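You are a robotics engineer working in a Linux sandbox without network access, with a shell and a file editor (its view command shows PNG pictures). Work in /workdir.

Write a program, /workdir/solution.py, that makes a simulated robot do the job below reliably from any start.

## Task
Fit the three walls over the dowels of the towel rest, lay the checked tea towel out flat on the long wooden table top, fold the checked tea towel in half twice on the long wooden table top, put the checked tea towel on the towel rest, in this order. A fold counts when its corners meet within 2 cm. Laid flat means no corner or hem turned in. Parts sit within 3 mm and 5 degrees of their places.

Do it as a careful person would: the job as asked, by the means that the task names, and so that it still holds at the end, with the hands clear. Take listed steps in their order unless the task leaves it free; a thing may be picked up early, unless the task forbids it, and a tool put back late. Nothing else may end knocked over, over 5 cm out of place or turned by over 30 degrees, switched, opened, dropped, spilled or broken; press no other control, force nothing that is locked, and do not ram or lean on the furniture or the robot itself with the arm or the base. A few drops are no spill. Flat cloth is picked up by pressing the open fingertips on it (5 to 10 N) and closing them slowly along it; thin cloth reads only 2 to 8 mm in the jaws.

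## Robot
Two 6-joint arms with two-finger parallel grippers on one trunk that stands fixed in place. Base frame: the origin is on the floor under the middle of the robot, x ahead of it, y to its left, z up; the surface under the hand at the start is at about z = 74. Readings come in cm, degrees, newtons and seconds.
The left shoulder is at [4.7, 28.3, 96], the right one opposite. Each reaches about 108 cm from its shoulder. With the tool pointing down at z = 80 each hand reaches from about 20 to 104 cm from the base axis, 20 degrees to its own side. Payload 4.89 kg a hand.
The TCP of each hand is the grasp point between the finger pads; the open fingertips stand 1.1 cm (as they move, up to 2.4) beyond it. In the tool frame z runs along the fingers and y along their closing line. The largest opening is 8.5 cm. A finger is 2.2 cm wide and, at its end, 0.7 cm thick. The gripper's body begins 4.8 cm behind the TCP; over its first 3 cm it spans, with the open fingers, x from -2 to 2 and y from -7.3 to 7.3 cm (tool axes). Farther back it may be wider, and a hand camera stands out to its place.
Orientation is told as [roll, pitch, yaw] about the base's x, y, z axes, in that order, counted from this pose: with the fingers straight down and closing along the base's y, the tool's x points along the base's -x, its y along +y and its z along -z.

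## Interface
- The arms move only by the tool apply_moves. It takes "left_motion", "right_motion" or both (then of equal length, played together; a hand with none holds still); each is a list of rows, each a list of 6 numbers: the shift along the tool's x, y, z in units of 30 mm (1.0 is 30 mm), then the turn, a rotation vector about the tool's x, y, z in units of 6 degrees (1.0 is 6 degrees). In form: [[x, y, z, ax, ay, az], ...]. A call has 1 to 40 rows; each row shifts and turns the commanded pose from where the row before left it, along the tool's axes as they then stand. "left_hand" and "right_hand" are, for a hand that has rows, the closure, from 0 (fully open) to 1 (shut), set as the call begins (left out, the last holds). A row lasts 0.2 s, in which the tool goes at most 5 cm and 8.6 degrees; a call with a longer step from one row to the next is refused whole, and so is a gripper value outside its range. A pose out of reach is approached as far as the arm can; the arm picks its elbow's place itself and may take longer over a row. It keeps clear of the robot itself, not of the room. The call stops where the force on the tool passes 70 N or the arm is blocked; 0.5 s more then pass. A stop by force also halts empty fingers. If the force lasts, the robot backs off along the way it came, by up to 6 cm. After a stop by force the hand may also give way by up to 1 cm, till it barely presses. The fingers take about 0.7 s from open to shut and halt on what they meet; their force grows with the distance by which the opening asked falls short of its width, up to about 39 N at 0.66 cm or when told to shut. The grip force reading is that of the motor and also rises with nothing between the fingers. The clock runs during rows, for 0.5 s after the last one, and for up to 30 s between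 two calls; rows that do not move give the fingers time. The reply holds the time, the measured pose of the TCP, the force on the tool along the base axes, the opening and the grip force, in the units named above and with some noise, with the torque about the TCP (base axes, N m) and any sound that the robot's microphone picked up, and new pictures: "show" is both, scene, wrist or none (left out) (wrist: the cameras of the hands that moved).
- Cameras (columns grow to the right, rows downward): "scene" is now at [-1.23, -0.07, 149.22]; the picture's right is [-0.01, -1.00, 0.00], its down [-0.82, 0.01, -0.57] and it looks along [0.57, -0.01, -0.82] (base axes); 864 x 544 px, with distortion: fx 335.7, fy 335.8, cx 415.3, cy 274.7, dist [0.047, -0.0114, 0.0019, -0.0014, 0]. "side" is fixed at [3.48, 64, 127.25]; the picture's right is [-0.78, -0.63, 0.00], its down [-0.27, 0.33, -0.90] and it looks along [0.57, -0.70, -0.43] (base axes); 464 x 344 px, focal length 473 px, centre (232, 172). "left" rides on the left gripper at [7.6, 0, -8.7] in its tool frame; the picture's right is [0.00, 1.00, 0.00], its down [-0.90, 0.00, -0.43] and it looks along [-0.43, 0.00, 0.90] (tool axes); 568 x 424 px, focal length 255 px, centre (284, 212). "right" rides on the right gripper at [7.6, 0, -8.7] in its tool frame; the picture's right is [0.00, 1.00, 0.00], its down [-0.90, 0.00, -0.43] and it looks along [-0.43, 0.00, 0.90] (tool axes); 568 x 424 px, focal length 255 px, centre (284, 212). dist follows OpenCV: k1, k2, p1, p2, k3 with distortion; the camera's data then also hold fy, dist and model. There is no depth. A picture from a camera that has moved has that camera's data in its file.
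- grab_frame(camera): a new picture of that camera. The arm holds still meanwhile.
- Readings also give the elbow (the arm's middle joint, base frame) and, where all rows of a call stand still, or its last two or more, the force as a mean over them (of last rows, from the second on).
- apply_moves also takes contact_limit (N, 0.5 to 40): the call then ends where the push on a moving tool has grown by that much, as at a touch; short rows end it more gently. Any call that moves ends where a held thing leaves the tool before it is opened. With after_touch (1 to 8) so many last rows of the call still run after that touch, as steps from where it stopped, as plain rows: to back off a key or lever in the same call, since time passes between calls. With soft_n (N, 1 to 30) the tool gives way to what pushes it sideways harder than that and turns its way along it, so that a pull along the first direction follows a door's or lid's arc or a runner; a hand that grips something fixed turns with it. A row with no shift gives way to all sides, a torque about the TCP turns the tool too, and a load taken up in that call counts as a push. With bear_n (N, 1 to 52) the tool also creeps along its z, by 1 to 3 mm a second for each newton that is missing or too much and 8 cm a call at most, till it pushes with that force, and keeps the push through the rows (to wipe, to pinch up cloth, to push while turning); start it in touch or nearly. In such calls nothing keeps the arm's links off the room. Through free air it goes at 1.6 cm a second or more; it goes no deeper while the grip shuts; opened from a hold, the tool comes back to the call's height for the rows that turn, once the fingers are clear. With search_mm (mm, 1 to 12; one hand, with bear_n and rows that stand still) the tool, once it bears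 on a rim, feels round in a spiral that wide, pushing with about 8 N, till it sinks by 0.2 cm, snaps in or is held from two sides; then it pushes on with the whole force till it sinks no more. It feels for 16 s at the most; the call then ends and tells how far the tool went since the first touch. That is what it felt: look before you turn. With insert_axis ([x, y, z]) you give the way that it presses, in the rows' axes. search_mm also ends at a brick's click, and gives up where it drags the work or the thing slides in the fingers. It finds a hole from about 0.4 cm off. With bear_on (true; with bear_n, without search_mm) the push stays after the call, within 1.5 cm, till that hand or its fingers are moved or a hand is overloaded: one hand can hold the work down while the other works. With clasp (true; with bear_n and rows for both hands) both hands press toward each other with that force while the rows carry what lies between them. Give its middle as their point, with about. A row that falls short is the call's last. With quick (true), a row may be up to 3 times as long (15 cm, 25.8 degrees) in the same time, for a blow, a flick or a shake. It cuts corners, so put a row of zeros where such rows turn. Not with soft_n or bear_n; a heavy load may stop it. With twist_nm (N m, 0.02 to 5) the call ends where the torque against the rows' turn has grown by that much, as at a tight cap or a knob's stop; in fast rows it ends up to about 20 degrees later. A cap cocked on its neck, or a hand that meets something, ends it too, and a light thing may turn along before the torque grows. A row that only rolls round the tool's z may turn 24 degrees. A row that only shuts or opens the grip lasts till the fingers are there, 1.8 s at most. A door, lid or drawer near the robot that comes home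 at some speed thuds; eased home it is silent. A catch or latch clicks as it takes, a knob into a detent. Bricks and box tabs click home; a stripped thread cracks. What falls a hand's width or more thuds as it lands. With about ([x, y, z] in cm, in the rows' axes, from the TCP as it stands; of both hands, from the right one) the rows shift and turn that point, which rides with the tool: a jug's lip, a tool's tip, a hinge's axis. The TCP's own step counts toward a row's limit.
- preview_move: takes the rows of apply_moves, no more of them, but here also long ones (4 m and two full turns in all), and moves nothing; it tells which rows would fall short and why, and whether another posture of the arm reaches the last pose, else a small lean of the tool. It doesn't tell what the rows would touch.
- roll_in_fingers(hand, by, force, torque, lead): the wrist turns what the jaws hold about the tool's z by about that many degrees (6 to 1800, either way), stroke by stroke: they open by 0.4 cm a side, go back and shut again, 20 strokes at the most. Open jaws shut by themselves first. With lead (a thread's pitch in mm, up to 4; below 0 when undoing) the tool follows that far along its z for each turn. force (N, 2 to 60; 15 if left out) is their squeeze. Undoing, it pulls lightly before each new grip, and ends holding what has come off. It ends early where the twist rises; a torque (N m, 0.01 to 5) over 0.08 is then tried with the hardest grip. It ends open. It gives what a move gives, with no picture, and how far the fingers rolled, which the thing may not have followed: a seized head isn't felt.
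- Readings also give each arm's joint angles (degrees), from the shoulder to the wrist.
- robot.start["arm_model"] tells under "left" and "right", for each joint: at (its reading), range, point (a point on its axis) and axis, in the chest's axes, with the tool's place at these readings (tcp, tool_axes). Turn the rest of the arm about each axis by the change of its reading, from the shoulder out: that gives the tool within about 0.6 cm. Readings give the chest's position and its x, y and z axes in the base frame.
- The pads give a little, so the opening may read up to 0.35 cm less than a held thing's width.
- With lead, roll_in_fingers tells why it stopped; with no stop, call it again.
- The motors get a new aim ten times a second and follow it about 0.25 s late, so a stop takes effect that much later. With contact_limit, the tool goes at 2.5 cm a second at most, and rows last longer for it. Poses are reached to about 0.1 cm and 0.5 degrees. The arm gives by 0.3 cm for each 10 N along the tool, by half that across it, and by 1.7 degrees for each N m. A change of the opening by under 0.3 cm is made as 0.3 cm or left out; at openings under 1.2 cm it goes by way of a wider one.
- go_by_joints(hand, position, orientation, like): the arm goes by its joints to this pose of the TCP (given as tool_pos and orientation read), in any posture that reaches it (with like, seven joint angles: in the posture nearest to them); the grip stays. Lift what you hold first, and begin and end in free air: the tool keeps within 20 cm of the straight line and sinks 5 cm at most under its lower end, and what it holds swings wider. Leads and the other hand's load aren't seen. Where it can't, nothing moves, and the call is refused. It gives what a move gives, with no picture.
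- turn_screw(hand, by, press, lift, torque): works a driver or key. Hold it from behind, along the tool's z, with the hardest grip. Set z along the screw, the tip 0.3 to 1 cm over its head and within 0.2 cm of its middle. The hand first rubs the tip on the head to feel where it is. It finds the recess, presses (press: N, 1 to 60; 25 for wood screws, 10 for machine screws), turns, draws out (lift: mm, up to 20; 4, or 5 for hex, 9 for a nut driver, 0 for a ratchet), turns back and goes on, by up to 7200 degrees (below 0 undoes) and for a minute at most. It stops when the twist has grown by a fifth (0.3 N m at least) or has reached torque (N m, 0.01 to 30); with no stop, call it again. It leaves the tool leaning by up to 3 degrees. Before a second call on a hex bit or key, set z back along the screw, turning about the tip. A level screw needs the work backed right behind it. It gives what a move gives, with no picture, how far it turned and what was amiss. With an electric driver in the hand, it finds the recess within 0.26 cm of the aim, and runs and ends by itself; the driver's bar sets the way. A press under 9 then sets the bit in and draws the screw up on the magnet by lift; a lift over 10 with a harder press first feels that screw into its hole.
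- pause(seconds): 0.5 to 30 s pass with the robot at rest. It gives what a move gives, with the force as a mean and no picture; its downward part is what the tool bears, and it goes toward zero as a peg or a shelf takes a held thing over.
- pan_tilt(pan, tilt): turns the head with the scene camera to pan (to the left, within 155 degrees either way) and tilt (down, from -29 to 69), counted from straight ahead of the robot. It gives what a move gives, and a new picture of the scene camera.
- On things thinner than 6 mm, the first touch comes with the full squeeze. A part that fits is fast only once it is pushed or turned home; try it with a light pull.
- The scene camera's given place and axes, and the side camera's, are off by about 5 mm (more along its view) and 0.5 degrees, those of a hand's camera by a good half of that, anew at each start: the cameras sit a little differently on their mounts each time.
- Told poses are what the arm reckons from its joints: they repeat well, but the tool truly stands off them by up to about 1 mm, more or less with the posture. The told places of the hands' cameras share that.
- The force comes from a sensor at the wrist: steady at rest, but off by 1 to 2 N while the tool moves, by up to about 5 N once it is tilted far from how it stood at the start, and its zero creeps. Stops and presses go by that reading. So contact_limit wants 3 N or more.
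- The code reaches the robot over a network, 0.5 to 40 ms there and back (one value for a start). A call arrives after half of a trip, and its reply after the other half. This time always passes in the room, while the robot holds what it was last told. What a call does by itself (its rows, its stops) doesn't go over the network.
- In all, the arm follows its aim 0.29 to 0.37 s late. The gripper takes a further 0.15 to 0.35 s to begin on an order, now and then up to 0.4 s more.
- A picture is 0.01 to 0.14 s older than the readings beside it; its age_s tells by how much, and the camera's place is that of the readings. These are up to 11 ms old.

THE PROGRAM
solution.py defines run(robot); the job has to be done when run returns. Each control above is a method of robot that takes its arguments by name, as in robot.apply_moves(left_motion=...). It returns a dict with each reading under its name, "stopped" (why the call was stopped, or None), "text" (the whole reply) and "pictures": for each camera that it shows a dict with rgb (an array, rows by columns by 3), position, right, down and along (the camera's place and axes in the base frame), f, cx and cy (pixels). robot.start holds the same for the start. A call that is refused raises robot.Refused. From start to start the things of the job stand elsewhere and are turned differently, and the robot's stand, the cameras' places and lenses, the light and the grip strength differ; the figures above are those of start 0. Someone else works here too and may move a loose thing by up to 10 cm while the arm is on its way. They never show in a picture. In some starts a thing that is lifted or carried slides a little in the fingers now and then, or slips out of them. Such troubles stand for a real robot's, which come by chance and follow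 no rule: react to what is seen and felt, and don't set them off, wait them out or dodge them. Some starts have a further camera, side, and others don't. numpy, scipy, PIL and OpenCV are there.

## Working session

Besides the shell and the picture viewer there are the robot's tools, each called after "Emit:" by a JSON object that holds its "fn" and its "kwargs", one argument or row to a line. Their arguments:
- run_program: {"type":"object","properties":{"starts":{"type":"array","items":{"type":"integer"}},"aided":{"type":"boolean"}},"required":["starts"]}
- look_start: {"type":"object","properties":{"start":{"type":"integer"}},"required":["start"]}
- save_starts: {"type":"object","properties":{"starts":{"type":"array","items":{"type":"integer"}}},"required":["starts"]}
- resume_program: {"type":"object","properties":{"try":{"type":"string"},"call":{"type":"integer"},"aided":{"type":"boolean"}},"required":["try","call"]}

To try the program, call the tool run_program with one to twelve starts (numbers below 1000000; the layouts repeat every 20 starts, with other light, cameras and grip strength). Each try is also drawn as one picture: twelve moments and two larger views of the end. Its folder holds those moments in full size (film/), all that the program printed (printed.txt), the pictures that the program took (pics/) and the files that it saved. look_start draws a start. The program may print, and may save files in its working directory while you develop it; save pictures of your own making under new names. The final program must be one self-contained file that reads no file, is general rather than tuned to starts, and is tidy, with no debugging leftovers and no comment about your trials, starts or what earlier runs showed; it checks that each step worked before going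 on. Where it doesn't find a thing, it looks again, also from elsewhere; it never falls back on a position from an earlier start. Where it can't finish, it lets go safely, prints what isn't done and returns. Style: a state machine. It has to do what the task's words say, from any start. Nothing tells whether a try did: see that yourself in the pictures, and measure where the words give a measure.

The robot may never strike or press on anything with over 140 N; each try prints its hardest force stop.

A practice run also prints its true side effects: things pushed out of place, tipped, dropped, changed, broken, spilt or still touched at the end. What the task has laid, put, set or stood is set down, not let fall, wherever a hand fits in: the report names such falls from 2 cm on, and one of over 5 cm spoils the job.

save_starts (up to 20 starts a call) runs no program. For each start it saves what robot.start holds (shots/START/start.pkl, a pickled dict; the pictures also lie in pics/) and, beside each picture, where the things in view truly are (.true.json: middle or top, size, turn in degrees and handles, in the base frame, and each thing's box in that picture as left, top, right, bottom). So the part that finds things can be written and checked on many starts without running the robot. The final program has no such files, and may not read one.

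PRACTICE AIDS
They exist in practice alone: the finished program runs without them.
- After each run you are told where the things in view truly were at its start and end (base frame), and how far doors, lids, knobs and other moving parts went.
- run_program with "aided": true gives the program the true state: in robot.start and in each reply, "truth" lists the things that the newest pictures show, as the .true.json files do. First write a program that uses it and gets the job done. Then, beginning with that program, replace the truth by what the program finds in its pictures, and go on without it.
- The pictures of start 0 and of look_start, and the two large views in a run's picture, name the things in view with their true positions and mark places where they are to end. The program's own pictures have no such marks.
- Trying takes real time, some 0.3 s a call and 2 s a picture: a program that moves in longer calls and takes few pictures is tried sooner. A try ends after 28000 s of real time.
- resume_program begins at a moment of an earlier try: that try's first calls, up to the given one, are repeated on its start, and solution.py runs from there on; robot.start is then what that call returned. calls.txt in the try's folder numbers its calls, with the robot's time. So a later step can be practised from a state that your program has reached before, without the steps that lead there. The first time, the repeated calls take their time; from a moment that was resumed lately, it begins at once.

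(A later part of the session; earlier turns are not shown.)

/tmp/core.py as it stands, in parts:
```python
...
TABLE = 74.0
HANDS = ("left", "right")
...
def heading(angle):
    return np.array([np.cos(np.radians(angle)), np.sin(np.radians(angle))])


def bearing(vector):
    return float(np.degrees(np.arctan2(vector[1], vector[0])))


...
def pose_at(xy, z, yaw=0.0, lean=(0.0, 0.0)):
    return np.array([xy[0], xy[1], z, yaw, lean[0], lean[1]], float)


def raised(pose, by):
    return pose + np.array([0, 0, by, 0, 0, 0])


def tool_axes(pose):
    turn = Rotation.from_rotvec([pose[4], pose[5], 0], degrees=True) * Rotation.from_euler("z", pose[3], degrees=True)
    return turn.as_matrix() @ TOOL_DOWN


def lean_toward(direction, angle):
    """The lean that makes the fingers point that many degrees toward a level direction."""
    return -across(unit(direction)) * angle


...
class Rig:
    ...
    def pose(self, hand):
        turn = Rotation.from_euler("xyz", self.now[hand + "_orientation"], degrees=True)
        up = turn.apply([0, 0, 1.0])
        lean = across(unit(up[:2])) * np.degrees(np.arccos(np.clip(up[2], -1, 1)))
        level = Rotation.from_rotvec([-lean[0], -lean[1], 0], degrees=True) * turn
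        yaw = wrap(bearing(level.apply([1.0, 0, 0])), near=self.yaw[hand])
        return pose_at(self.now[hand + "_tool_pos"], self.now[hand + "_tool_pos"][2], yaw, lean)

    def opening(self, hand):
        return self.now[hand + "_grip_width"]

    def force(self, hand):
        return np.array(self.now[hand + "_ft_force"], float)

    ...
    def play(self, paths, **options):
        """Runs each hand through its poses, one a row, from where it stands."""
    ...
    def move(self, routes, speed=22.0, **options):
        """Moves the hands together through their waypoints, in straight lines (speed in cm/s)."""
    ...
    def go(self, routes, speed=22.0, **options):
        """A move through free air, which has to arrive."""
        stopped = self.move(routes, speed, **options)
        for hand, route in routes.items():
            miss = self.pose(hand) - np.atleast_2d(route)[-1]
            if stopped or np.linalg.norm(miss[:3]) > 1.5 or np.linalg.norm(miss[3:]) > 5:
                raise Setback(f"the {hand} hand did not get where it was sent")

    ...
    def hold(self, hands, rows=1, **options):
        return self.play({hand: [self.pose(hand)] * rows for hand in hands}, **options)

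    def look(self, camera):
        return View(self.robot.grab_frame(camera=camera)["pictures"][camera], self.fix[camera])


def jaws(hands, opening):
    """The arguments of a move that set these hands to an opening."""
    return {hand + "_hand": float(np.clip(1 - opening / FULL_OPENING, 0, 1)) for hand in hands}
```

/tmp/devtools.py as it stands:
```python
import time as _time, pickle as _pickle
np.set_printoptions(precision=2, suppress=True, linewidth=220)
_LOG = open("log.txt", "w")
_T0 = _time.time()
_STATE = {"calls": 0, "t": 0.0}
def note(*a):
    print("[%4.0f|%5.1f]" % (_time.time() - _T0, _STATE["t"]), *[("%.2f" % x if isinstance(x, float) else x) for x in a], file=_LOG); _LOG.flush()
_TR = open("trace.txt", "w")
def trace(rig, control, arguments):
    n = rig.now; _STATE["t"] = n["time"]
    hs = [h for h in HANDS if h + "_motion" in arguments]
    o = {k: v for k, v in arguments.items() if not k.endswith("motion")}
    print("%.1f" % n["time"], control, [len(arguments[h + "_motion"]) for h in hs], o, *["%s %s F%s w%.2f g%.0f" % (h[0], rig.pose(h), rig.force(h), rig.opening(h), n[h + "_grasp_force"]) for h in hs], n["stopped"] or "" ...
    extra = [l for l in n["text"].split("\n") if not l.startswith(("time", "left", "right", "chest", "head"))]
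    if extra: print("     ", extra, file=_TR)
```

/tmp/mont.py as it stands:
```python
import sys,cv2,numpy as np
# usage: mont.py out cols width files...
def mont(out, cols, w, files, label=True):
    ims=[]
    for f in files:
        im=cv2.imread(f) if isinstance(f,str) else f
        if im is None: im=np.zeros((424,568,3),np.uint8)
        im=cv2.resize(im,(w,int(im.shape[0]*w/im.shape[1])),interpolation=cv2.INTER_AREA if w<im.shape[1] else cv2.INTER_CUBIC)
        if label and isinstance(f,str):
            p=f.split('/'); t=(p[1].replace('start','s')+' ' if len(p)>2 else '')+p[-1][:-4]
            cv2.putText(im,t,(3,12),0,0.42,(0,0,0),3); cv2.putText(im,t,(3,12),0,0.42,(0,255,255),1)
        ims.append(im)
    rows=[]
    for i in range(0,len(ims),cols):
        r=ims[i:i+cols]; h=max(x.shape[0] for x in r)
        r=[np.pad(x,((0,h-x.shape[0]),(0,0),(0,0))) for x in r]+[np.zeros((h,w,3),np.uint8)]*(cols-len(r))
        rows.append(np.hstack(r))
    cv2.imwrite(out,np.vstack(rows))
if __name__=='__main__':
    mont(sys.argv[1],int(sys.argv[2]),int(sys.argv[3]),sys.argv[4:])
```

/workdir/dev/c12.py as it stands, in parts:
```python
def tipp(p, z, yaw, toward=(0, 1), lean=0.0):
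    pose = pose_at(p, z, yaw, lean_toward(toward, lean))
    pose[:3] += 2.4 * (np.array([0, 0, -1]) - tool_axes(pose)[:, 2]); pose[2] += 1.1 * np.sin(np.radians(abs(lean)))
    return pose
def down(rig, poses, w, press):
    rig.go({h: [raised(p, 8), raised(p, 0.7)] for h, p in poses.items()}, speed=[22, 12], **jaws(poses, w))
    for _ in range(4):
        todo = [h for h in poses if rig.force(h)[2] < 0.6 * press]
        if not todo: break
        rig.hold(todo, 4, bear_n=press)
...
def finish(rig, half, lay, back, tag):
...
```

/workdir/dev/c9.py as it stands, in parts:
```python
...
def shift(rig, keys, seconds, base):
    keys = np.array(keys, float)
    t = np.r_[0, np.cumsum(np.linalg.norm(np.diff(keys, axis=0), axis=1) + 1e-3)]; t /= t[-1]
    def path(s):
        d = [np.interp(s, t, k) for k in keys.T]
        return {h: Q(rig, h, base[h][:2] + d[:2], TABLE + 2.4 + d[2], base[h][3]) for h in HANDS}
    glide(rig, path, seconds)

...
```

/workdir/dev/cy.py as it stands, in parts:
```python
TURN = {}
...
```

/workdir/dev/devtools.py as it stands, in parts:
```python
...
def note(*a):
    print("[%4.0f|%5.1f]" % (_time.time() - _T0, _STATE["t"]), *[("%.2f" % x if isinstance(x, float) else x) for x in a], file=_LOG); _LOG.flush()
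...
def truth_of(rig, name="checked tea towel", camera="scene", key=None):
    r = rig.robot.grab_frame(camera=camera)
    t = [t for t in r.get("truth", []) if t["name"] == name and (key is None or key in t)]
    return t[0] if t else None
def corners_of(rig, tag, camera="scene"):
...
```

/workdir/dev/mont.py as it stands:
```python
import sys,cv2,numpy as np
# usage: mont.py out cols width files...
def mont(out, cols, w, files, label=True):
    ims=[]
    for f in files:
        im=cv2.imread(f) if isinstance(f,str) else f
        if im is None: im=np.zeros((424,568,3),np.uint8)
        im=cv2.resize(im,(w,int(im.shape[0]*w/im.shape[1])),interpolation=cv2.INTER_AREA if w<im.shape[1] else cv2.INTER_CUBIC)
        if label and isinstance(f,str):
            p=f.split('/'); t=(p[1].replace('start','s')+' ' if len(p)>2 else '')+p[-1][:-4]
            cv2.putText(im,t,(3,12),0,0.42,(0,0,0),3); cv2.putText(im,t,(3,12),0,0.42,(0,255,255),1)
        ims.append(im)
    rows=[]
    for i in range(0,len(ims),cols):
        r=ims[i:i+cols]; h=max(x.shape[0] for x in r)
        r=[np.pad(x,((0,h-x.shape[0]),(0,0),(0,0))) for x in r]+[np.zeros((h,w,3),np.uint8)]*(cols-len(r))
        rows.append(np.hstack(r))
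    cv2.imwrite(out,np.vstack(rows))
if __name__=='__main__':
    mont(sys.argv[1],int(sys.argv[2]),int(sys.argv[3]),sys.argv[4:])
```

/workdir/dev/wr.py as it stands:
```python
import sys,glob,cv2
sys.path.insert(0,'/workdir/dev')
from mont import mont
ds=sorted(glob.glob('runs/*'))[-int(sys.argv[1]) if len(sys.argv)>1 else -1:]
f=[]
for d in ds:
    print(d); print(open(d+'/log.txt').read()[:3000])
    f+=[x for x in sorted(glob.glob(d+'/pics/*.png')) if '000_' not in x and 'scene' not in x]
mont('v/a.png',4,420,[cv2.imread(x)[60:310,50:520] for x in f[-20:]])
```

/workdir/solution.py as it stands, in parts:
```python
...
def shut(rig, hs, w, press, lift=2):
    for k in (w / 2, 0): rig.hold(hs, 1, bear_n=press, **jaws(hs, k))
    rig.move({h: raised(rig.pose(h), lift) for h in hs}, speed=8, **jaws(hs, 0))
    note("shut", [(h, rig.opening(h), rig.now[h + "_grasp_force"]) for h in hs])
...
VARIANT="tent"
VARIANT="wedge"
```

View /workdir/v/a.png

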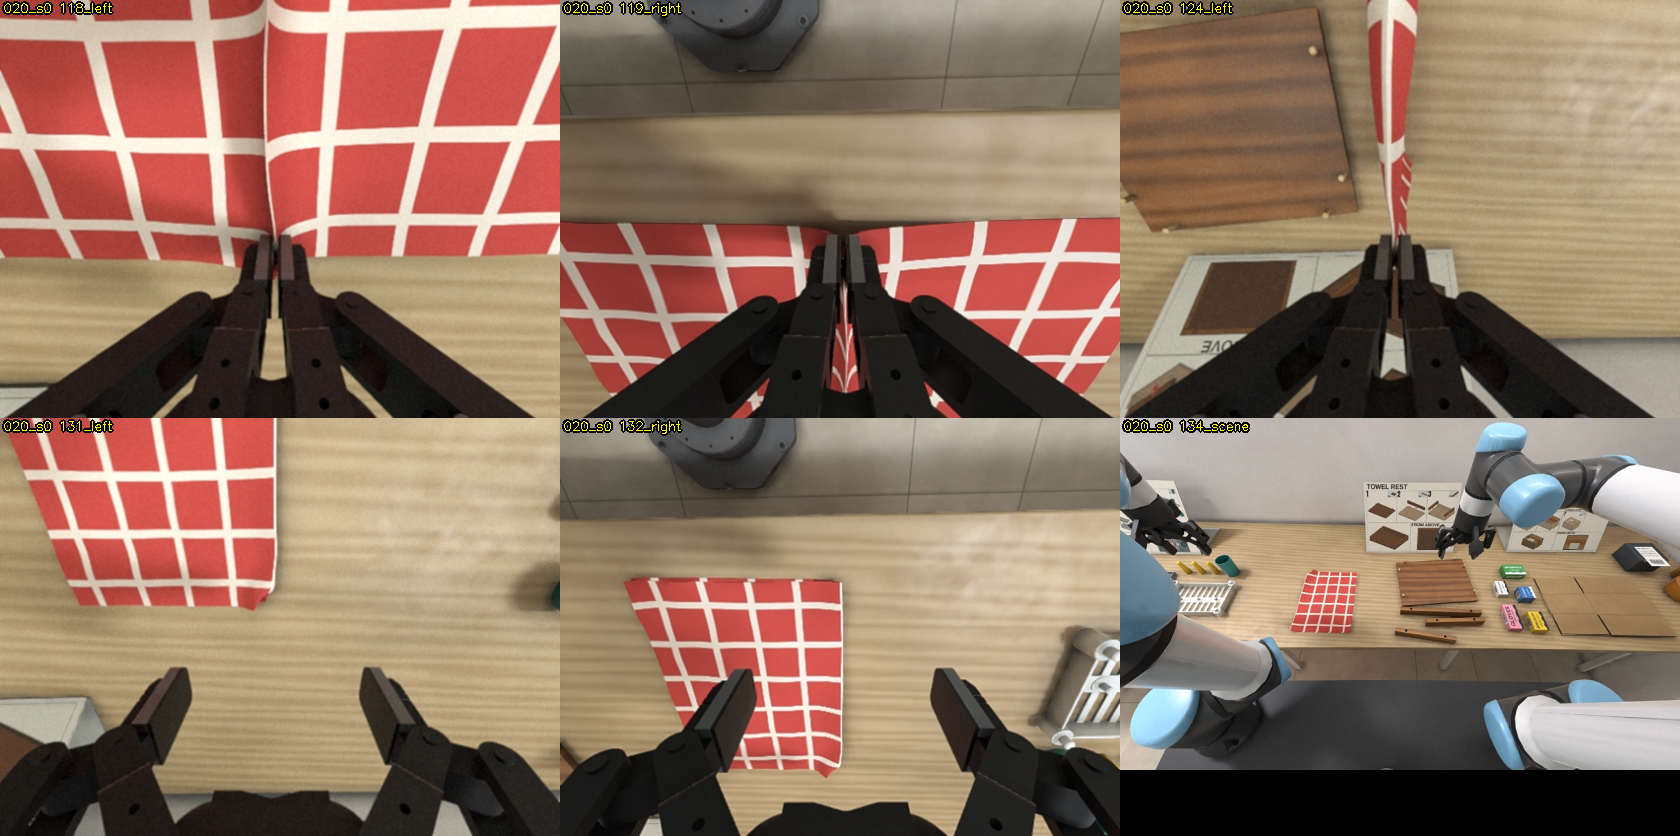

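View /workdir/start0/pics/000_scene.png

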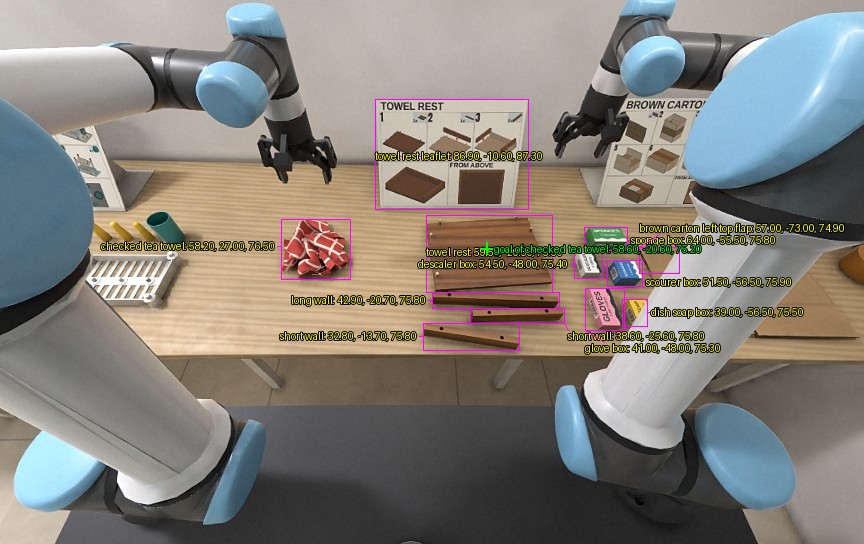

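```bash
cd /workdir; sed -n '1,/^def main/p' dev/c12.py | head -n -1 > dev/c12b.py
cat > dev/c13.py <<'E'
def main(rig, robot):
    T = TABLE + 2.4
    t = truth_of(rig); K = np.array(t["own_corners"])[:, :2]
    a, b = sorted([(K[0] + K[1]) / 2, (K[2] + K[3]) / 2], key=lambda p: p[0])
    yaw = bearing(b - a); hem = (a + b) / 2; v = heading(yaw + 90)
    left = tipp(hem + 21.3 * v, T, yaw - 90)
    w, out, follow = VARIANT
    down(rig, {"left": left, "right": tipp(hem + (w / 2 - out) * v, T, yaw)}, 4.4, 7)
    rig.hold(["right"], 1, bear_n=7, **jaws(["right"], w))
    rig.look("right")
    ws = np.linspace(w, 0, 4)
    for w0, w1 in zip(ws[:-1], ws[1:]):
        d = np.r_[follow * (w0 - w1) / 2 * v, 0, 0, 0, 0]
        rig.play({"left": [rig.pose("left")] * 2, "right": [rig.pose("right") + d] * 2}, bear_n=7, **jaws(HANDS, w1))
        rig.look("right")
    rig.move({h: raised(rig.pose(h), 2) for h in HANDS}, speed=8, **jaws(HANDS, 0))
    note("shut", [(h, rig.opening(h), rig.now[h + "_grasp_force"]) for h in HANDS])
    finish(rig, 15, heading(yaw), 16, "fold2")
E
mk(){ cat dev/core.py dev/devtools.py dev/cy.py dev/c9.py dev/c12b.py dev/c13.py > solution.py; echo "VARIANT=$1" >> solution.py; }; mk "(4.4,0.7,1.0)"
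```

```text
(no output)
```

Emit:
{"fn": "resume_program", "kwargs": {
  "try": "020_start0",
  "call": 107,
  "aided": true
}}

```text
start 0: the program ran to its end; ended at 232 s after 26 calls; force stops 0; side effects: none; picture: runs/025_start0/film.png
truly, at the start (base frame, cm): towel rest middle [59.5, -20.5, 75.5], turned -85.0 degrees; long wall middle [42.9, -20.7, 75.8], turned -92.0 degrees; short wall middle [38.6, -25.6, 75.8], turned -88.0 degrees; short wall middle [32.8, -13.7, 75.8], turned -99.0 degrees; checked tea towel middle [58.2, 27.0, 76.5], its own corners [[62.2, 36.5, 76.3], [50.5, 26.9, 75.8], [50.6, 21.5, 77.7], [67.2, 25.4, 74.1]], 21% lying open; long wooden table top top [64.0, 10.0, 74.0], turned 90.0 degrees; towel rest top [58.6, -20.6, 75.2], turned -85.0 degrees; sponge box middle [64.0, -55.5, 75.8], turned -90.0 degrees; descaler box middle [54.5, -48.0, 75.4], turned 0.0 degrees; scourer box middle [51.5, -56.5, 75.9], turned 0.0 degrees; towel rest leaflet middle [86.9, -10.6, 87.3], turned -89.0 degrees; glove box middle [41.0, -48.0, 75.3], turned 0.0 degrees; dish soap box middle [39.0, -56.5, 75.5], turned 0.0 degrees; brown carton left top flap middle [57.0, -73.0, 74.9], turned to 0.0 degrees (shut 90.0, open 0.0)
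truly, at the end (base frame, cm): towel rest middle [59.5, -20.5, 75.5], turned -85.0 degrees; long wall middle [42.9, -20.7, 75.8], turned -92.0 degrees; short wall middle [38.6, -25.6, 75.8], turned -88.0 degrees; short wall middle [32.8, -13.7, 75.8], turned -99.0 degrees; checked tea towel middle [53.0, 24.8, 74.7], its own corners [[54.2, 12.3, 74.1], [52.8, 12.2, 74.5], [48.7, 16.0, 74.2], [46.8, 15.1, 74.7]], 28% lying open; long wooden table top top [64.0, 10.0, 74.0], turned 90.0 degrees; towel rest top [58.6, -20.6, 75.2], turned -85.0 degrees; cutlery cup middle [63.5, 67.5, 78.3], turned -90.0 degrees; towel rest leaflet middle [86.9, -10.6, 87.3], turned -89.0 degrees; drying peg middle [63.5, 74.4, 77.4], turned -90.0 degrees; glass tier middle [49.0, 74.8, 76.1], turned -90.0 degrees
truly, parts that move: brown carton left top flap turns from 90 (shut) to 0 (open) degrees: 0 at the start, 0 to 0 on the way, 0 at the end
```

```bash
cd /workdir; python3 dev/wr.py 1
```

```text
runs/025_start0
[  64|215.2] shut [('left', 0.29, 38.3), ('right', 0.29, 7.8)]
[ 110|221.8] hanging [[37.3, 13.3, 79.6], [34.3, 13.9, 78.1], [36.0, 15.7, 74.3], [31.0, 15.0, 79.4]] 0.13 90.40
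[ 164|232.0] fold2 [[54.2, 12.3, 74.1], [52.8, 12.2, 74.5], [48.7, 16.0, 74.2], [46.8, 15.1, 74.7]] 0.28 77.30
[ 164|232.0]    gaps [1.5, 2.2, 7.9, 5.6, 6.6, 6.7]
```

View /workdir/v/a.png

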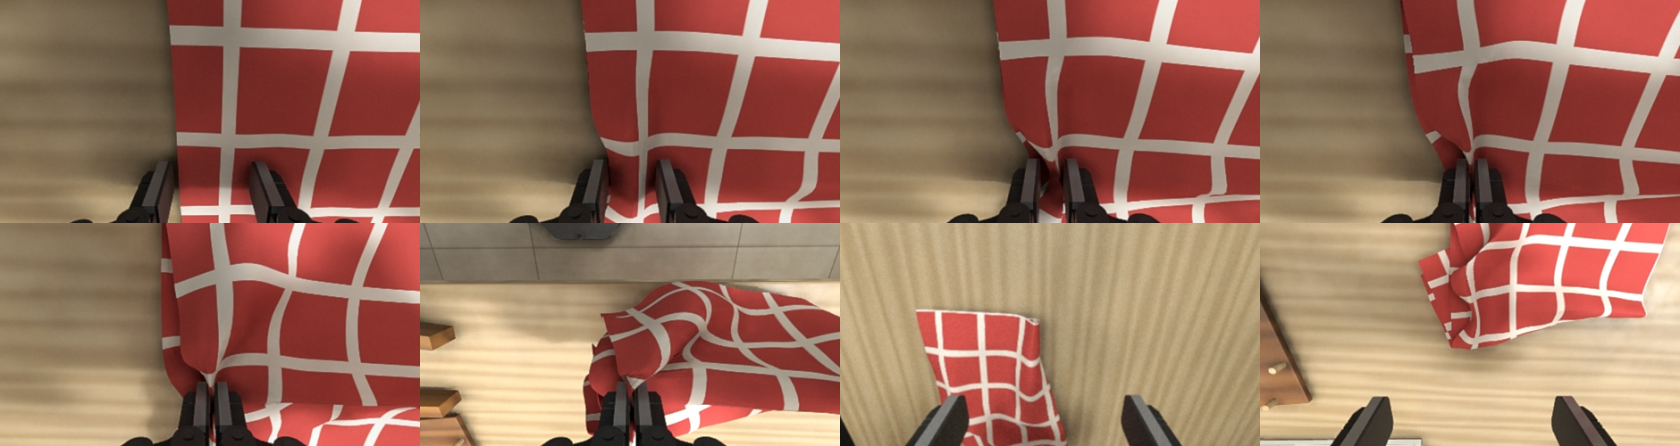

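```bash
cd /workdir; cat > dev/c14.py <<'E'
def main(rig, robot):
    T = TABLE + 2.4
    t = truth_of(rig); K = np.array(t["own_corners"])[:, :2]
    a, b = sorted([(K[0] + K[1]) / 2, (K[2] + K[3]) / 2], key=lambda p: p[0])
    yaw = bearing(b - a); hem = (a + b) / 2; v = heading(yaw + 90)
    H, s, w = VARIANT
    down(rig, {"left": tipp(hem + 21.3 * v, T, yaw - 90)}, 4.4, 7)
    shut(rig, ["left"], 4.4, 7)
    rig.go({"right": tipp(hem - 4 * v, T + 12, yaw + 90)}, **jaws(["right"], 8.5))
    for h in (H / 2, H):
        rig.go({"left": tipp(hem + np.sqrt(21.6 ** 2 - h * h) * v, T + h, yaw - 90, -v, 8)}, speed=8)
        rig.look("right"); rig.look("left"); K = corners_of(rig, "tent")
    p = tipp(hem + s * v, T, yaw + 90, v, 10)
    rig.go({"right": [raised(p, 9), raised(p, 1.5)]}, speed=[22, 10], **jaws(["right"], w))
    rig.look("right")
    rig.hold(["right"], 4, bear_n=3)
    rig.look("right")
    shut(rig, ["right"], w, 3)
    rig.look("right")
    l = tipp(hem + 21.3 * v, T + H, yaw - 90); r = tipp(hem + (s - 0.3) * v, T + H, yaw + 90)
    rig.go({"left": l, "right": r}, speed=8)
    rig.look("right"); rig.look("left"); corners_of(rig, "up")
    base = {h: rig.pose(h) for h in HANDS}
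    for h in HANDS: TURN[h] = 0
    lay, back, hang = heading(yaw), 12, 13.5
    K = lambda s, z: [*(s * lay), z]
    shift(rig, [K(0, H), K(-back, hang + 2)], 3, base)
    rig.hold(HANDS, 3)
    corners_of(rig, "hanging")
    s1 = -back + 12
    shift(rig, [K(-back, hang + 2), K(s1, hang - 3), K(s1 + hang - 3, 2), K(s1 + hang, 0.7)], 4.5, base)
    rig.hold(HANDS, **jaws(HANDS, 3))
    rig.go({h: [rig.pose(h) + np.r_[1.5 * lay, 2.5, 0, 0, 0], rig.pose(h) + np.r_[1.5 * lay, 14, 0, 0, 0]] for h in HANDS}, speed=12)
    rig.hold(HANDS, **jaws(HANDS, 8.5))
    for h in HANDS: rig.look(h)
    K = corners_of(rig, "fold2")
    note("   gaps", [round(float(np.linalg.norm(K[i] - K[j])), 1) for i, j in ((0, 1), (3, 2), (0, 3), (1, 2), (0, 2), (1, 3))])
E
cat > dev/mk.sh <<'E'
#!/bin/bash
# mk.sh file variant
cd /workdir; cat dev/core.py dev/devtools.py dev/cy.py dev/c9.py dev/c12b.py dev/$1 > solution.py; echo "VARIANT=$2" >> solution.py
E
chmod +x dev/mk.sh; dev/mk.sh c14.py "(12,6.5,7.0)"
```

```text
(no output)
```

Emit:
{"fn": "resume_program", "kwargs": {
  "try": "020_start0",
  "call": 107,
  "aided": true
}}

```text
start 0: the program ran to its end; ended at 248 s after 38 calls; force stops 0; side effects: none; picture: runs/026_start0/film.png
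truly, at the start (base frame, cm): towel rest middle [59.5, -20.5, 75.5], turned -85.0 degrees; long wall middle [42.9, -20.7, 75.8], turned -92.0 degrees; short wall middle [38.6, -25.6, 75.8], turned -88.0 degrees; short wall middle [32.8, -13.7, 75.8], turned -99.0 degrees; checked tea towel middle [58.2, 27.0, 76.5], its own corners [[62.2, 36.5, 76.3], [50.5, 26.9, 75.8], [50.6, 21.5, 77.7], [67.2, 25.4, 74.1]], 21% lying open; long wooden table top top [64.0, 10.0, 74.0], turned 90.0 degrees; towel rest top [58.6, -20.6, 75.2], turned -85.0 degrees; sponge box middle [64.0, -55.5, 75.8], turned -90.0 degrees; descaler box middle [54.5, -48.0, 75.4], turned 0.0 degrees; scourer box middle [51.5, -56.5, 75.9], turned 0.0 degrees; towel rest leaflet middle [86.9, -10.6, 87.3], turned -89.0 degrees; glove box middle [41.0, -48.0, 75.3], turned 0.0 degrees; dish soap box middle [39.0, -56.5, 75.5], turned 0.0 degrees; brown carton left top flap middle [57.0, -73.0, 74.9], turned to 0.0 degrees (shut 90.0, open 0.0)
truly, at the end (base frame, cm): towel rest middle [59.5, -20.5, 75.5], turned -85.0 degrees; long wall middle [42.9, -20.7, 75.8], turned -92.0 degrees; short wall middle [38.6, -25.6, 75.8], turned -88.0 degrees; short wall middle [32.8, -13.7, 75.8], turned -99.0 degrees; checked tea towel middle [60.6, 25.5, 75.2], its own corners [[59.2, 17.8, 74.1], [54.5, 18.4, 74.1], [54.2, 18.4, 74.2], [53.7, 19.5, 75.1]], 21% lying open; long wooden table top top [64.0, 10.0, 74.0], turned 90.0 degrees; towel rest top [58.6, -20.6, 75.2], turned -85.0 degrees; cutlery cup middle [63.5, 67.5, 78.3], turned -90.0 degrees; towel rest leaflet middle [86.9, -10.6, 87.3], turned -89.0 degrees; drying peg middle [63.5, 74.4, 77.4], turned -90.0 degrees
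truly, parts that move: brown carton left top flap turns from 90 (shut) to 0 (open) degrees: 0 at the start, 0 to 0 on the way, 0 at the end
```

```bash
cd /workdir; python3 dev/wr.py 1
```

```text
runs/026_start0
[  56|214.2] shut [('left', 0.33, 38.9)]
[  95|218.6] tent [[63.5, 16.9, 74.3], [63.3, 16.8, 74.1], [35.1, 16.9, 74.1], [35.3, 16.7, 74.8]] 0.42 82.10
[ 111|220.3] tent [[61.9, 19.3, 74.3], [61.7, 19.2, 74.1], [36.2, 19.7, 74.1], [36.3, 19.3, 74.7]] 0.28 88.00
[ 201|230.1] shut [('right', 0.33, 38.2)]
[ 224|232.2] up [[52.3, 17.0, 77.7], [48.6, 17.1, 76.7], [48.1, 16.9, 76.9], [47.3, 18.2, 77.2]] 0.11 91.80
[ 265|237.2] hanging [[40.1, 17.1, 81.1], [36.4, 17.1, 80.2], [36.3, 17.0, 80.3], [35.4, 18.3, 80.7]] 0.11 95.30
[ 332|248.3] fold2 [[59.2, 17.8, 74.1], [54.5, 18.4, 74.1], [54.2, 18.4, 74.2], [53.7, 19.5, 75.1]] 0.21 78.40
[ 332|248.3]    gaps [4.7, 1.5, 5.8, 0.3, 5.0, 1.7]
```

View /workdir/v/a.png

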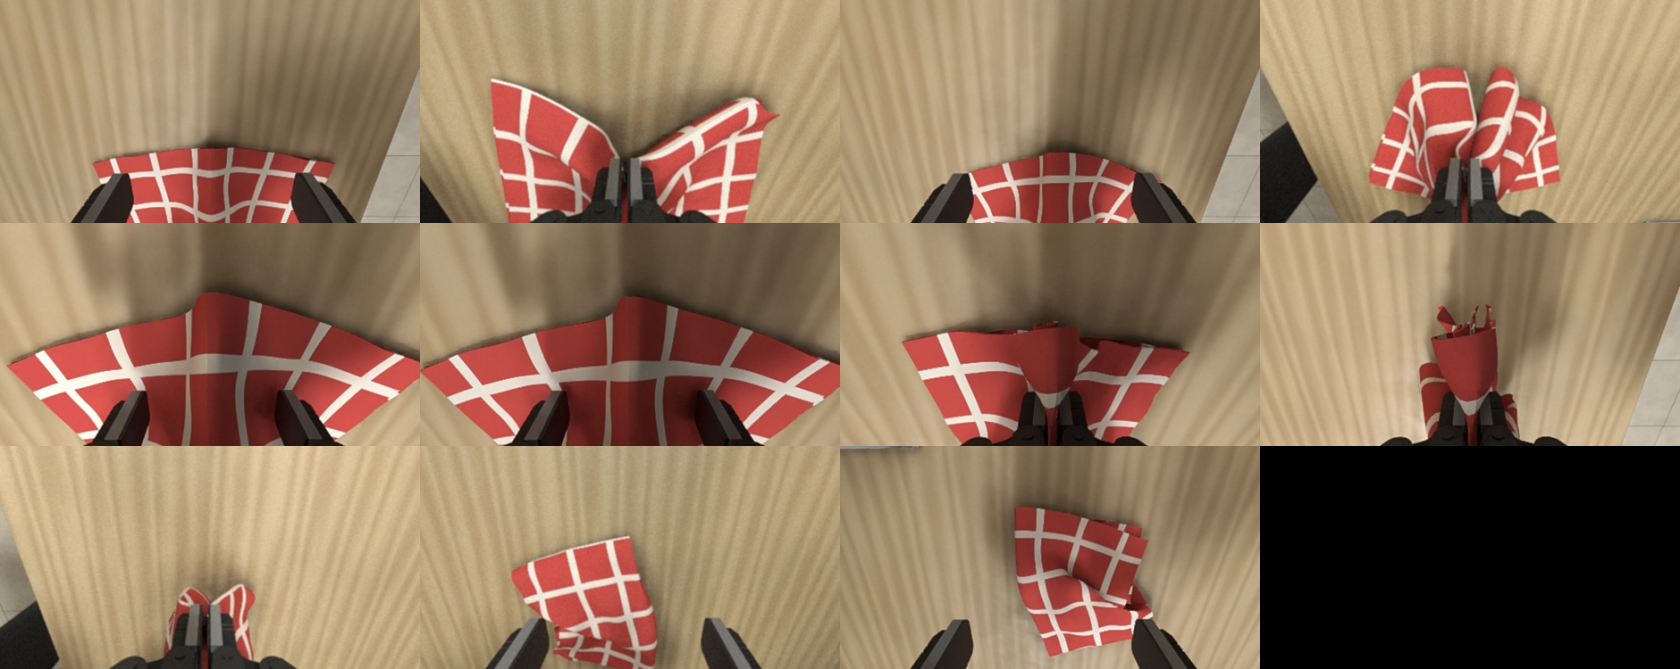

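```bash
cd /workdir; cat > dev/c15.py <<'E'
def lay2(rig, lay, z0, back=12, hang=13.5):
    base = {h: rig.pose(h) for h in HANDS}
    for h in HANDS: TURN[h] = 0
    K = lambda s, z: [*(s * lay), z]
    shift(rig, [K(0, z0), K(0, max(z0, 8) + 0.1), K(-back, hang + 2)], 3.5, base)
    rig.hold(HANDS, 3)
    corners_of(rig, "hanging"); rig.look("right")
    s1 = -back + 12
    shift(rig, [K(-back, hang + 2), K(s1, hang - 3), K(s1 + hang - 3, 2), K(s1 + hang, 0.7)], 4.5, base)
    rig.hold(HANDS, **jaws(HANDS, 3))
    rig.go({h: [rig.pose(h) + np.r_[1.5 * lay, 2.5, 0, 0, 0], rig.pose(h) + np.r_[1.5 * lay, 14, 0, 0, 0]] for h in HANDS}, speed=12)
    rig.hold(HANDS, **jaws(HANDS, 8.5))
    for h in HANDS: rig.look(h)
    K = corners_of(rig, "fold2")
    note("   gaps", [round(float(np.linalg.norm(K[i] - K[j])), 1) for i, j in ((0, 1), (3, 2), (0, 3), (1, 2), (0, 2), (1, 3))])
def main(rig, robot):
    T = TABLE + 2.4
    t = truth_of(rig); K = np.array(t["own_corners"])[:, :2]
    a, b = sorted([(K[0] + K[1]) / 2, (K[2] + K[3]) / 2], key=lambda p: p[0])
    yaw = bearing(b - a); hem = (a + b) / 2; v = heading(yaw + 90)
    Hs, s, w = VARIANT
    down(rig, {"left": tipp(hem + 21.3 * v, T, yaw - 90)}, 4.4, 7)
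    shut(rig, ["left"], 4.4, 7)
    rig.go({"right": tipp(hem - 3 * v, T + 4, yaw + 90, v, 35)}, **jaws(["right"], 8.5))
    for h in Hs:
        rig.go({"left": tipp(hem + np.sqrt(21.3 ** 2 - h * h) * v, T + h, yaw - 90)}, speed=8)
        rig.look("right"); K = corners_of(rig, "tent")
    p = tipp(hem + s * v, T, yaw + 90)
    rig.go({"right": [raised(p, 5), raised(p, 0.7)]}, speed=[22, 10], **jaws(["right"], w))
    rig.hold(["right"], 4, bear_n=5)
    rig.look("right")
    shut(rig, ["right"], w, 5)
    rig.look("right")
    H = Hs[-1]
    l = tipp(hem + 21.3 * v, T + H, yaw - 90); r = tipp(hem + s * v, T + H, yaw + 90)
    rig.go({"left": l, "right": r}, speed=8)
    rig.look("right"); rig.look("left"); corners_of(rig, "up")
    lay2(rig, heading(yaw), H)
E
dev/mk.sh c15.py "((3,6,9),2.0,4.6)"
```

```text
(no output)
```

Emit:
{"fn": "resume_program", "kwargs": {
  "try": "020_start0",
  "call": 107,
  "aided": true
}}

```text
start 0: the program ran to its end; ended at 251 s after 39 calls; force stops 0; side effects: none; picture: runs/027_start0/film.png
truly, at the start (base frame, cm): towel rest middle [59.5, -20.5, 75.5], turned -85.0 degrees; long wall middle [42.9, -20.7, 75.8], turned -92.0 degrees; short wall middle [38.6, -25.6, 75.8], turned -88.0 degrees; short wall middle [32.8, -13.7, 75.8], turned -99.0 degrees; checked tea towel middle [58.2, 27.0, 76.5], its own corners [[62.2, 36.5, 76.3], [50.5, 26.9, 75.8], [50.6, 21.5, 77.7], [67.2, 25.4, 74.1]], 21% lying open; long wooden table top top [64.0, 10.0, 74.0], turned 90.0 degrees; towel rest top [58.6, -20.6, 75.2], turned -85.0 degrees; sponge box middle [64.0, -55.5, 75.8], turned -90.0 degrees; descaler box middle [54.5, -48.0, 75.4], turned 0.0 degrees; scourer box middle [51.5, -56.5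, 75.9], turned 0.0 degrees; towel rest leaflet middle [86.9, -10.6, 87.3], turned -89.0 degrees; glove box middle [41.0, -48.0, 75.3], turned 0.0 degrees; dish soap box middle [39.0, -56.5, 75.5], turned 0.0 degrees; brown carton left top flap middle [57.0, -73.0, 74.9], turned to 0.0 degrees (shut 90.0, open 0.0)
truly, at the end (base frame, cm): towel rest middle [59.5, -20.5, 75.5], turned -85.0 degrees; long wall middle [42.9, -20.7, 75.8], turned -92.0 degrees; short wall middle [38.6, -25.6, 75.8], turned -88.0 degrees; short wall middle [32.8, -13.7, 75.8], turned -99.0 degrees; checked tea towel middle [57.3, 24.8, 74.4], its own corners [[52.1, 14.0, 74.1], [49.7, 14.6, 74.1], [49.8, 14.1, 74.2], [51.9, 13.6, 74.9]], 26% lying open; long wooden table top top [64.0, 10.0, 74.0], turned 90.0 degrees; towel rest top [58.6, -20.6, 75.2], turned -85.0 degrees; cutlery cup middle [63.5, 67.5, 78.3], turned -90.0 degrees; towel rest leaflet middle [86.9, -10.6, 87.3], turned -89.0 degrees; drying peg middle [63.5, 74.4, 77.4], turned -90.0 degrees
truly, parts that move: brown carton left top flap turns from 90 (shut) to 0 (open) degrees: 0 at the start, 0 to 0 on the way, 0 at the end
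```

```bash
cd /workdir; python3 dev/wr.py 1
```

```text
runs/027_start0
[  45|212.9] shut [('left', 0.33, 38.6)]
[  85|217.1] tent [[64.1, 15.6, 74.3], [63.9, 15.6, 74.1], [34.6, 15.5, 74.1], [34.8, 15.3, 74.9]] 0.47 78.70
[  97|218.2] tent [[63.8, 16.6, 74.3], [63.6, 16.6, 74.1], [34.9, 16.5, 74.1], [35.0, 16.2, 74.8]] 0.44 81.70
[ 109|219.3] tent [[63.4, 18.0, 74.3], [63.2, 17.9, 74.1], [35.1, 17.6, 74.1], [35.2, 17.3, 74.7]] 0.38 84.70
[ 197|232.0] shut [('right', 0.68, 16.0)]
[ 215|233.7] up [[57.2, 14.5, 74.2], [57.4, 14.8, 74.1], [41.9, 14.4, 74.1], [42.7, 14.1, 75.3]] 0.25 85.30
[ 269|239.3] hanging [[39.3, 14.2, 77.4], [37.2, 14.7, 76.1], [37.0, 14.1, 76.3], [35.8, 14.0, 77.7]] 0.07 91.80
[ 345|251.4] fold2 [[52.1, 14.0, 74.1], [49.7, 14.6, 74.1], [49.8, 14.1, 74.2], [51.9, 13.6, 74.9]] 0.26 76.30
[ 345|251.4]    gaps [2.5, 2.3, 0.9, 0.5, 2.3, 2.5]
```

View /workdir/v/a.png

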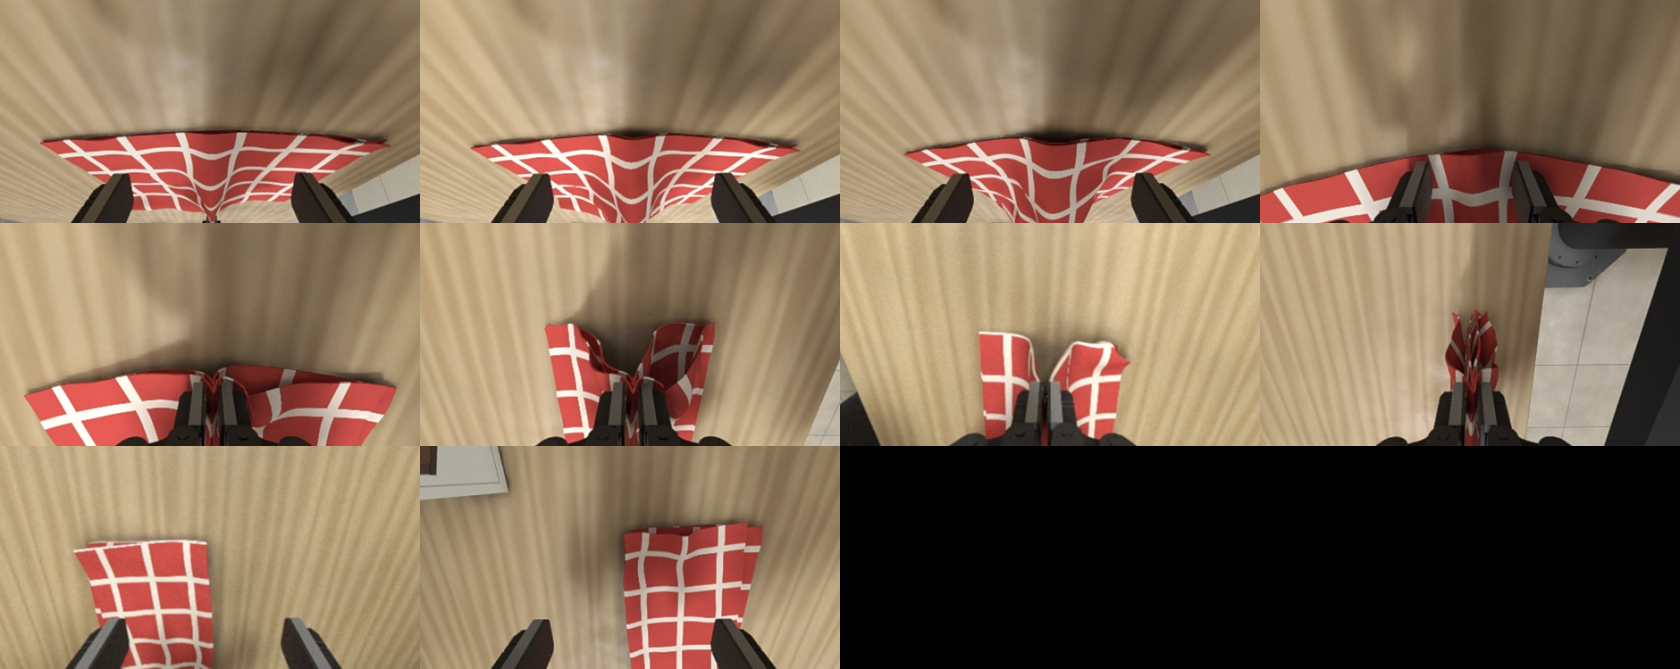

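```bash
cd /workdir; cat > dev/c16.py <<'E'
def tp(p3, yaw, toward, lean):
    """closed fingertips' middle at p3"""
    pose = pose_at(p3, p3[2], yaw, lean_toward(toward, lean))
    pose[:3] -= 2.4 * tool_axes(pose)[:, 2]
    return pose
def gaps(rig, tag):
    K = corners_of(rig, tag)
    note("   gaps", [round(float(np.linalg.norm(K[i] - K[j])), 1) for i, j in ((0, 1), (3, 2), (0, 3), (1, 2), (0, 2), (1, 3))])
def lay2(rig, lay, z0, back=12, hang=13.5):
    base = {h: rig.pose(h) for h in HANDS}
    for h in HANDS: TURN[h] = 0
    K = lambda s, z: [*(s * lay), z]
    shift(rig, [K(0, z0), K(-back, hang + 2)], 2.5, base)
    rig.hold(HANDS, 3)
    corners_of(rig, "hanging"); rig.look("right")
    s1 = -back + 9
    shift(rig, [K(-back, hang + 2), K(s1, hang - 3), K(s1 + hang - 3, 2), K(s1 + hang, 0.7)], 4.5, base)
    gaps(rig, "laid"); rig.look("right")
    rig.hold(HANDS, **jaws(HANDS, 3))
    gaps(rig, "open")
    rig.go({h: [rig.pose(h) + np.r_[1.5 * lay, 2.5, 0, 0, 0], rig.pose(h) + np.r_[1.5 * lay, 14, 0, 0, 0]] for h in HANDS}, speed=12)
    rig.hold(HANDS, **jaws(HANDS, 8.5))
    for h in HANDS: rig.look(h)
    gaps(rig, "fold2")
def main(rig, robot):
    T = TABLE + 2.4
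    t = truth_of(rig); K = np.array(t["own_corners"])[:, :2]
    a, b = sorted([(K[0] + K[1]) / 2, (K[2] + K[3]) / 2], key=lambda p: p[0])
    yaw = bearing(b - a); hem = (a + b) / 2; v = heading(yaw + 90)
    th, s, w, depth = VARIANT
    down(rig, {"left": tipp(hem + 21.3 * v, T, yaw - 90)}, 4.4, 7)
    shut(rig, ["left"], 4.4, 7)
    pivot = np.r_[hem + 0.5 * v, TABLE + 1.2]
    def on(s, below, th, lift=0):
        c, n = np.cos(np.radians(th)), np.sin(np.radians(th))
        return pivot + s * np.r_[c * v, n] + below * np.r_[n * v, -c] + [0, 0, lift]
    R = lambda s, below, th, lift=0: tp(on(s, below, th, lift), yaw + 90, v, th)
    L = lambda th, lift=0: tp(on(21.3, 2.3, th, lift), yaw - 90, v, th)
    rig.go({"right": R(s - 2, -9, th)}, **jaws(["right"], 8.5))
    rig.go({"left": [L(k) for k in np.linspace(10, th, 5)]}, speed=10)
    rig.look("right"); rig.look("left"); corners_of(rig, "tent")
    rig.go({"right": [R(s, -4, th), R(s, depth, th)]}, speed=[15, 8], **jaws(["right"], w))
    rig.look("right"); note(rig.force("right"), rig.force("left"))
    for k in (w / 2, 0):
        rig.hold(["right"], 1, **jaws(["right"], k)); rig.look("right")
    note("shut", rig.opening("right"), rig.now["right_grasp_force"])
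    H = 21.3 * np.sin(np.radians(th))
    ks = np.linspace(th, 0, 6)[1:]
    lift = lambda k: H - 21.3 * np.sin(np.radians(k))
    rig.go({"left": [L(k, lift(k)) for k in ks], "right": [R(s, depth, k, lift(k)) for k in ks]}, speed=10)
    note("up", rig.opening("right"), rig.now["right_grasp_force"], rig.force("right"))
    rig.look("right"); rig.look("left"); corners_of(rig, "up")
    lay2(rig, heading(yaw), rig.pose("left")[2] - T)
E
dev/mk.sh c16.py "(42,3.0,5.0,2.3)"
```

```text
(no output)
```

Emit:
{"fn": "resume_program", "kwargs": {
  "try": "020_start0",
  "call": 107,
  "aided": true
}}

```text
start 0: the program ran to its end; ended at 251 s after 36 calls; force stops 0; side effects: none; picture: runs/028_start0/film.png
truly, at the start (base frame, cm): towel rest middle [59.5, -20.5, 75.5], turned -85.0 degrees; long wall middle [42.9, -20.7, 75.8], turned -92.0 degrees; short wall middle [38.6, -25.6, 75.8], turned -88.0 degrees; short wall middle [32.8, -13.7, 75.8], turned -99.0 degrees; checked tea towel middle [58.2, 27.0, 76.5], its own corners [[62.2, 36.5, 76.3], [50.5, 26.9, 75.8], [50.6, 21.5, 77.7], [67.2, 25.4, 74.1]], 21% lying open; long wooden table top top [64.0, 10.0, 74.0], turned 90.0 degrees; towel rest top [58.6, -20.6, 75.2], turned -85.0 degrees; sponge box middle [64.0, -55.5, 75.8], turned -90.0 degrees; descaler box middle [54.5, -48.0, 75.4], turned 0.0 degrees; scourer box middle [51.5, -56.5, 75.9], turned 0.0 degrees; towel rest leaflet middle [86.9, -10.6, 87.3], turned -89.0 degrees; glove box middle [41.0, -48.0, 75.3], turned 0.0 degrees; dish soap box middle [39.0, -56.5, 75.5], turned 0.0 degrees; brown carton left top flap middle [57.0, -73.0, 74.9], turned to 0.0 degrees (shut 90.0, open 0.0)
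truly, at the end (base frame, cm): towel rest middle [59.5, -20.5, 75.5], turned -85.0 degrees; long wall middle [42.9, -20.7, 75.8], turned -92.0 degrees; short wall middle [38.6, -25.6, 75.8], turned -88.0 degrees; short wall middle [32.8, -13.7, 75.8], turned -99.0 degrees; checked tea towel middle [55.1, 24.6, 74.4], its own corners [[50.2, 13.8, 74.1], [48.8, 13.8, 74.1], [48.9, 13.4, 74.2], [48.9, 13.2, 74.9]], 26% lying open; long wooden table top top [64.0, 10.0, 74.0], turned 90.0 degrees; towel rest top [58.6, -20.6, 75.2], turned -85.0 degrees; cutlery cup middle [63.5, 67.5, 78.3], turned -90.0 degrees; towel rest leaflet middle [86.9, -10.6, 87.3], turned -89.0 degrees; drying peg middle [63.5, 74.4, 77.4], turned -90.0 degrees; glass tier middle [49.0, 74.8, 76.1], turned -90.0 degrees
truly, parts that move: brown carton left top flap turns from 90 (shut) to 0 (open) degrees: 0 at the start, 0 to 0 on the way, 0 at the end
```

```bash
cd /workdir; python3 dev/wr.py 1
```

```text
runs/028_start0
[  58|212.9] shut [('left', 0.33, 38.9)]
[ 113|218.8] tent [[62.4, 21.5, 74.3], [62.3, 21.4, 74.1], [36.1, 21.3, 74.1], [36.1, 21.0, 74.7]] 0.30 89.30
[ 131|220.8] [-0.6 -0.4  0.1] [1.2 0.4 0.9]
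[ 214|232.2] shut 0.55 4.50
[ 237|234.9] up 0.55 3.80 [-0.1  0.4 -1.3]
[ 241|234.9] up [[52.6, 14.4, 75.9], [48.6, 14.1, 75.3], [47.7, 13.7, 75.5], [46.8, 13.7, 76.0]] 0.08 89.80
[ 281|239.5] hanging [[40.4, 14.4, 78.1], [36.6, 14.2, 77.5], [35.9, 13.8, 77.8], [35.0, 13.8, 78.2]] 0.08 92.00
[ 328|244.8] laid [[50.2, 13.8, 74.1], [48.8, 13.8, 74.1], [49.0, 13.4, 74.2], [49.0, 13.3, 75.0]] 0.23 77.70
[ 328|244.8]    gaps [1.4, 0.8, 1.6, 0.5, 1.3, 1.0]
[ 345|247.2] open [[50.2, 13.8, 74.1], [48.8, 13.8, 74.1], [49.0, 13.4, 74.2], [48.9, 13.2, 74.9]] 0.25 78.00
[ 345|247.2]    gaps [1.4, 0.7, 1.6, 0.5, 1.3, 1.0]
[ 358|251.2] fold2 [[50.2, 13.8, 74.1], [48.8, 13.8, 74.1], [48.9, 13.4, 74.2], [48.9, 13.2, 74.9]] 0.26 75.80
[ 358|251.2]    gaps [1.4, 0.7, 1.6, 0.4, 1.4, 1.0]
```

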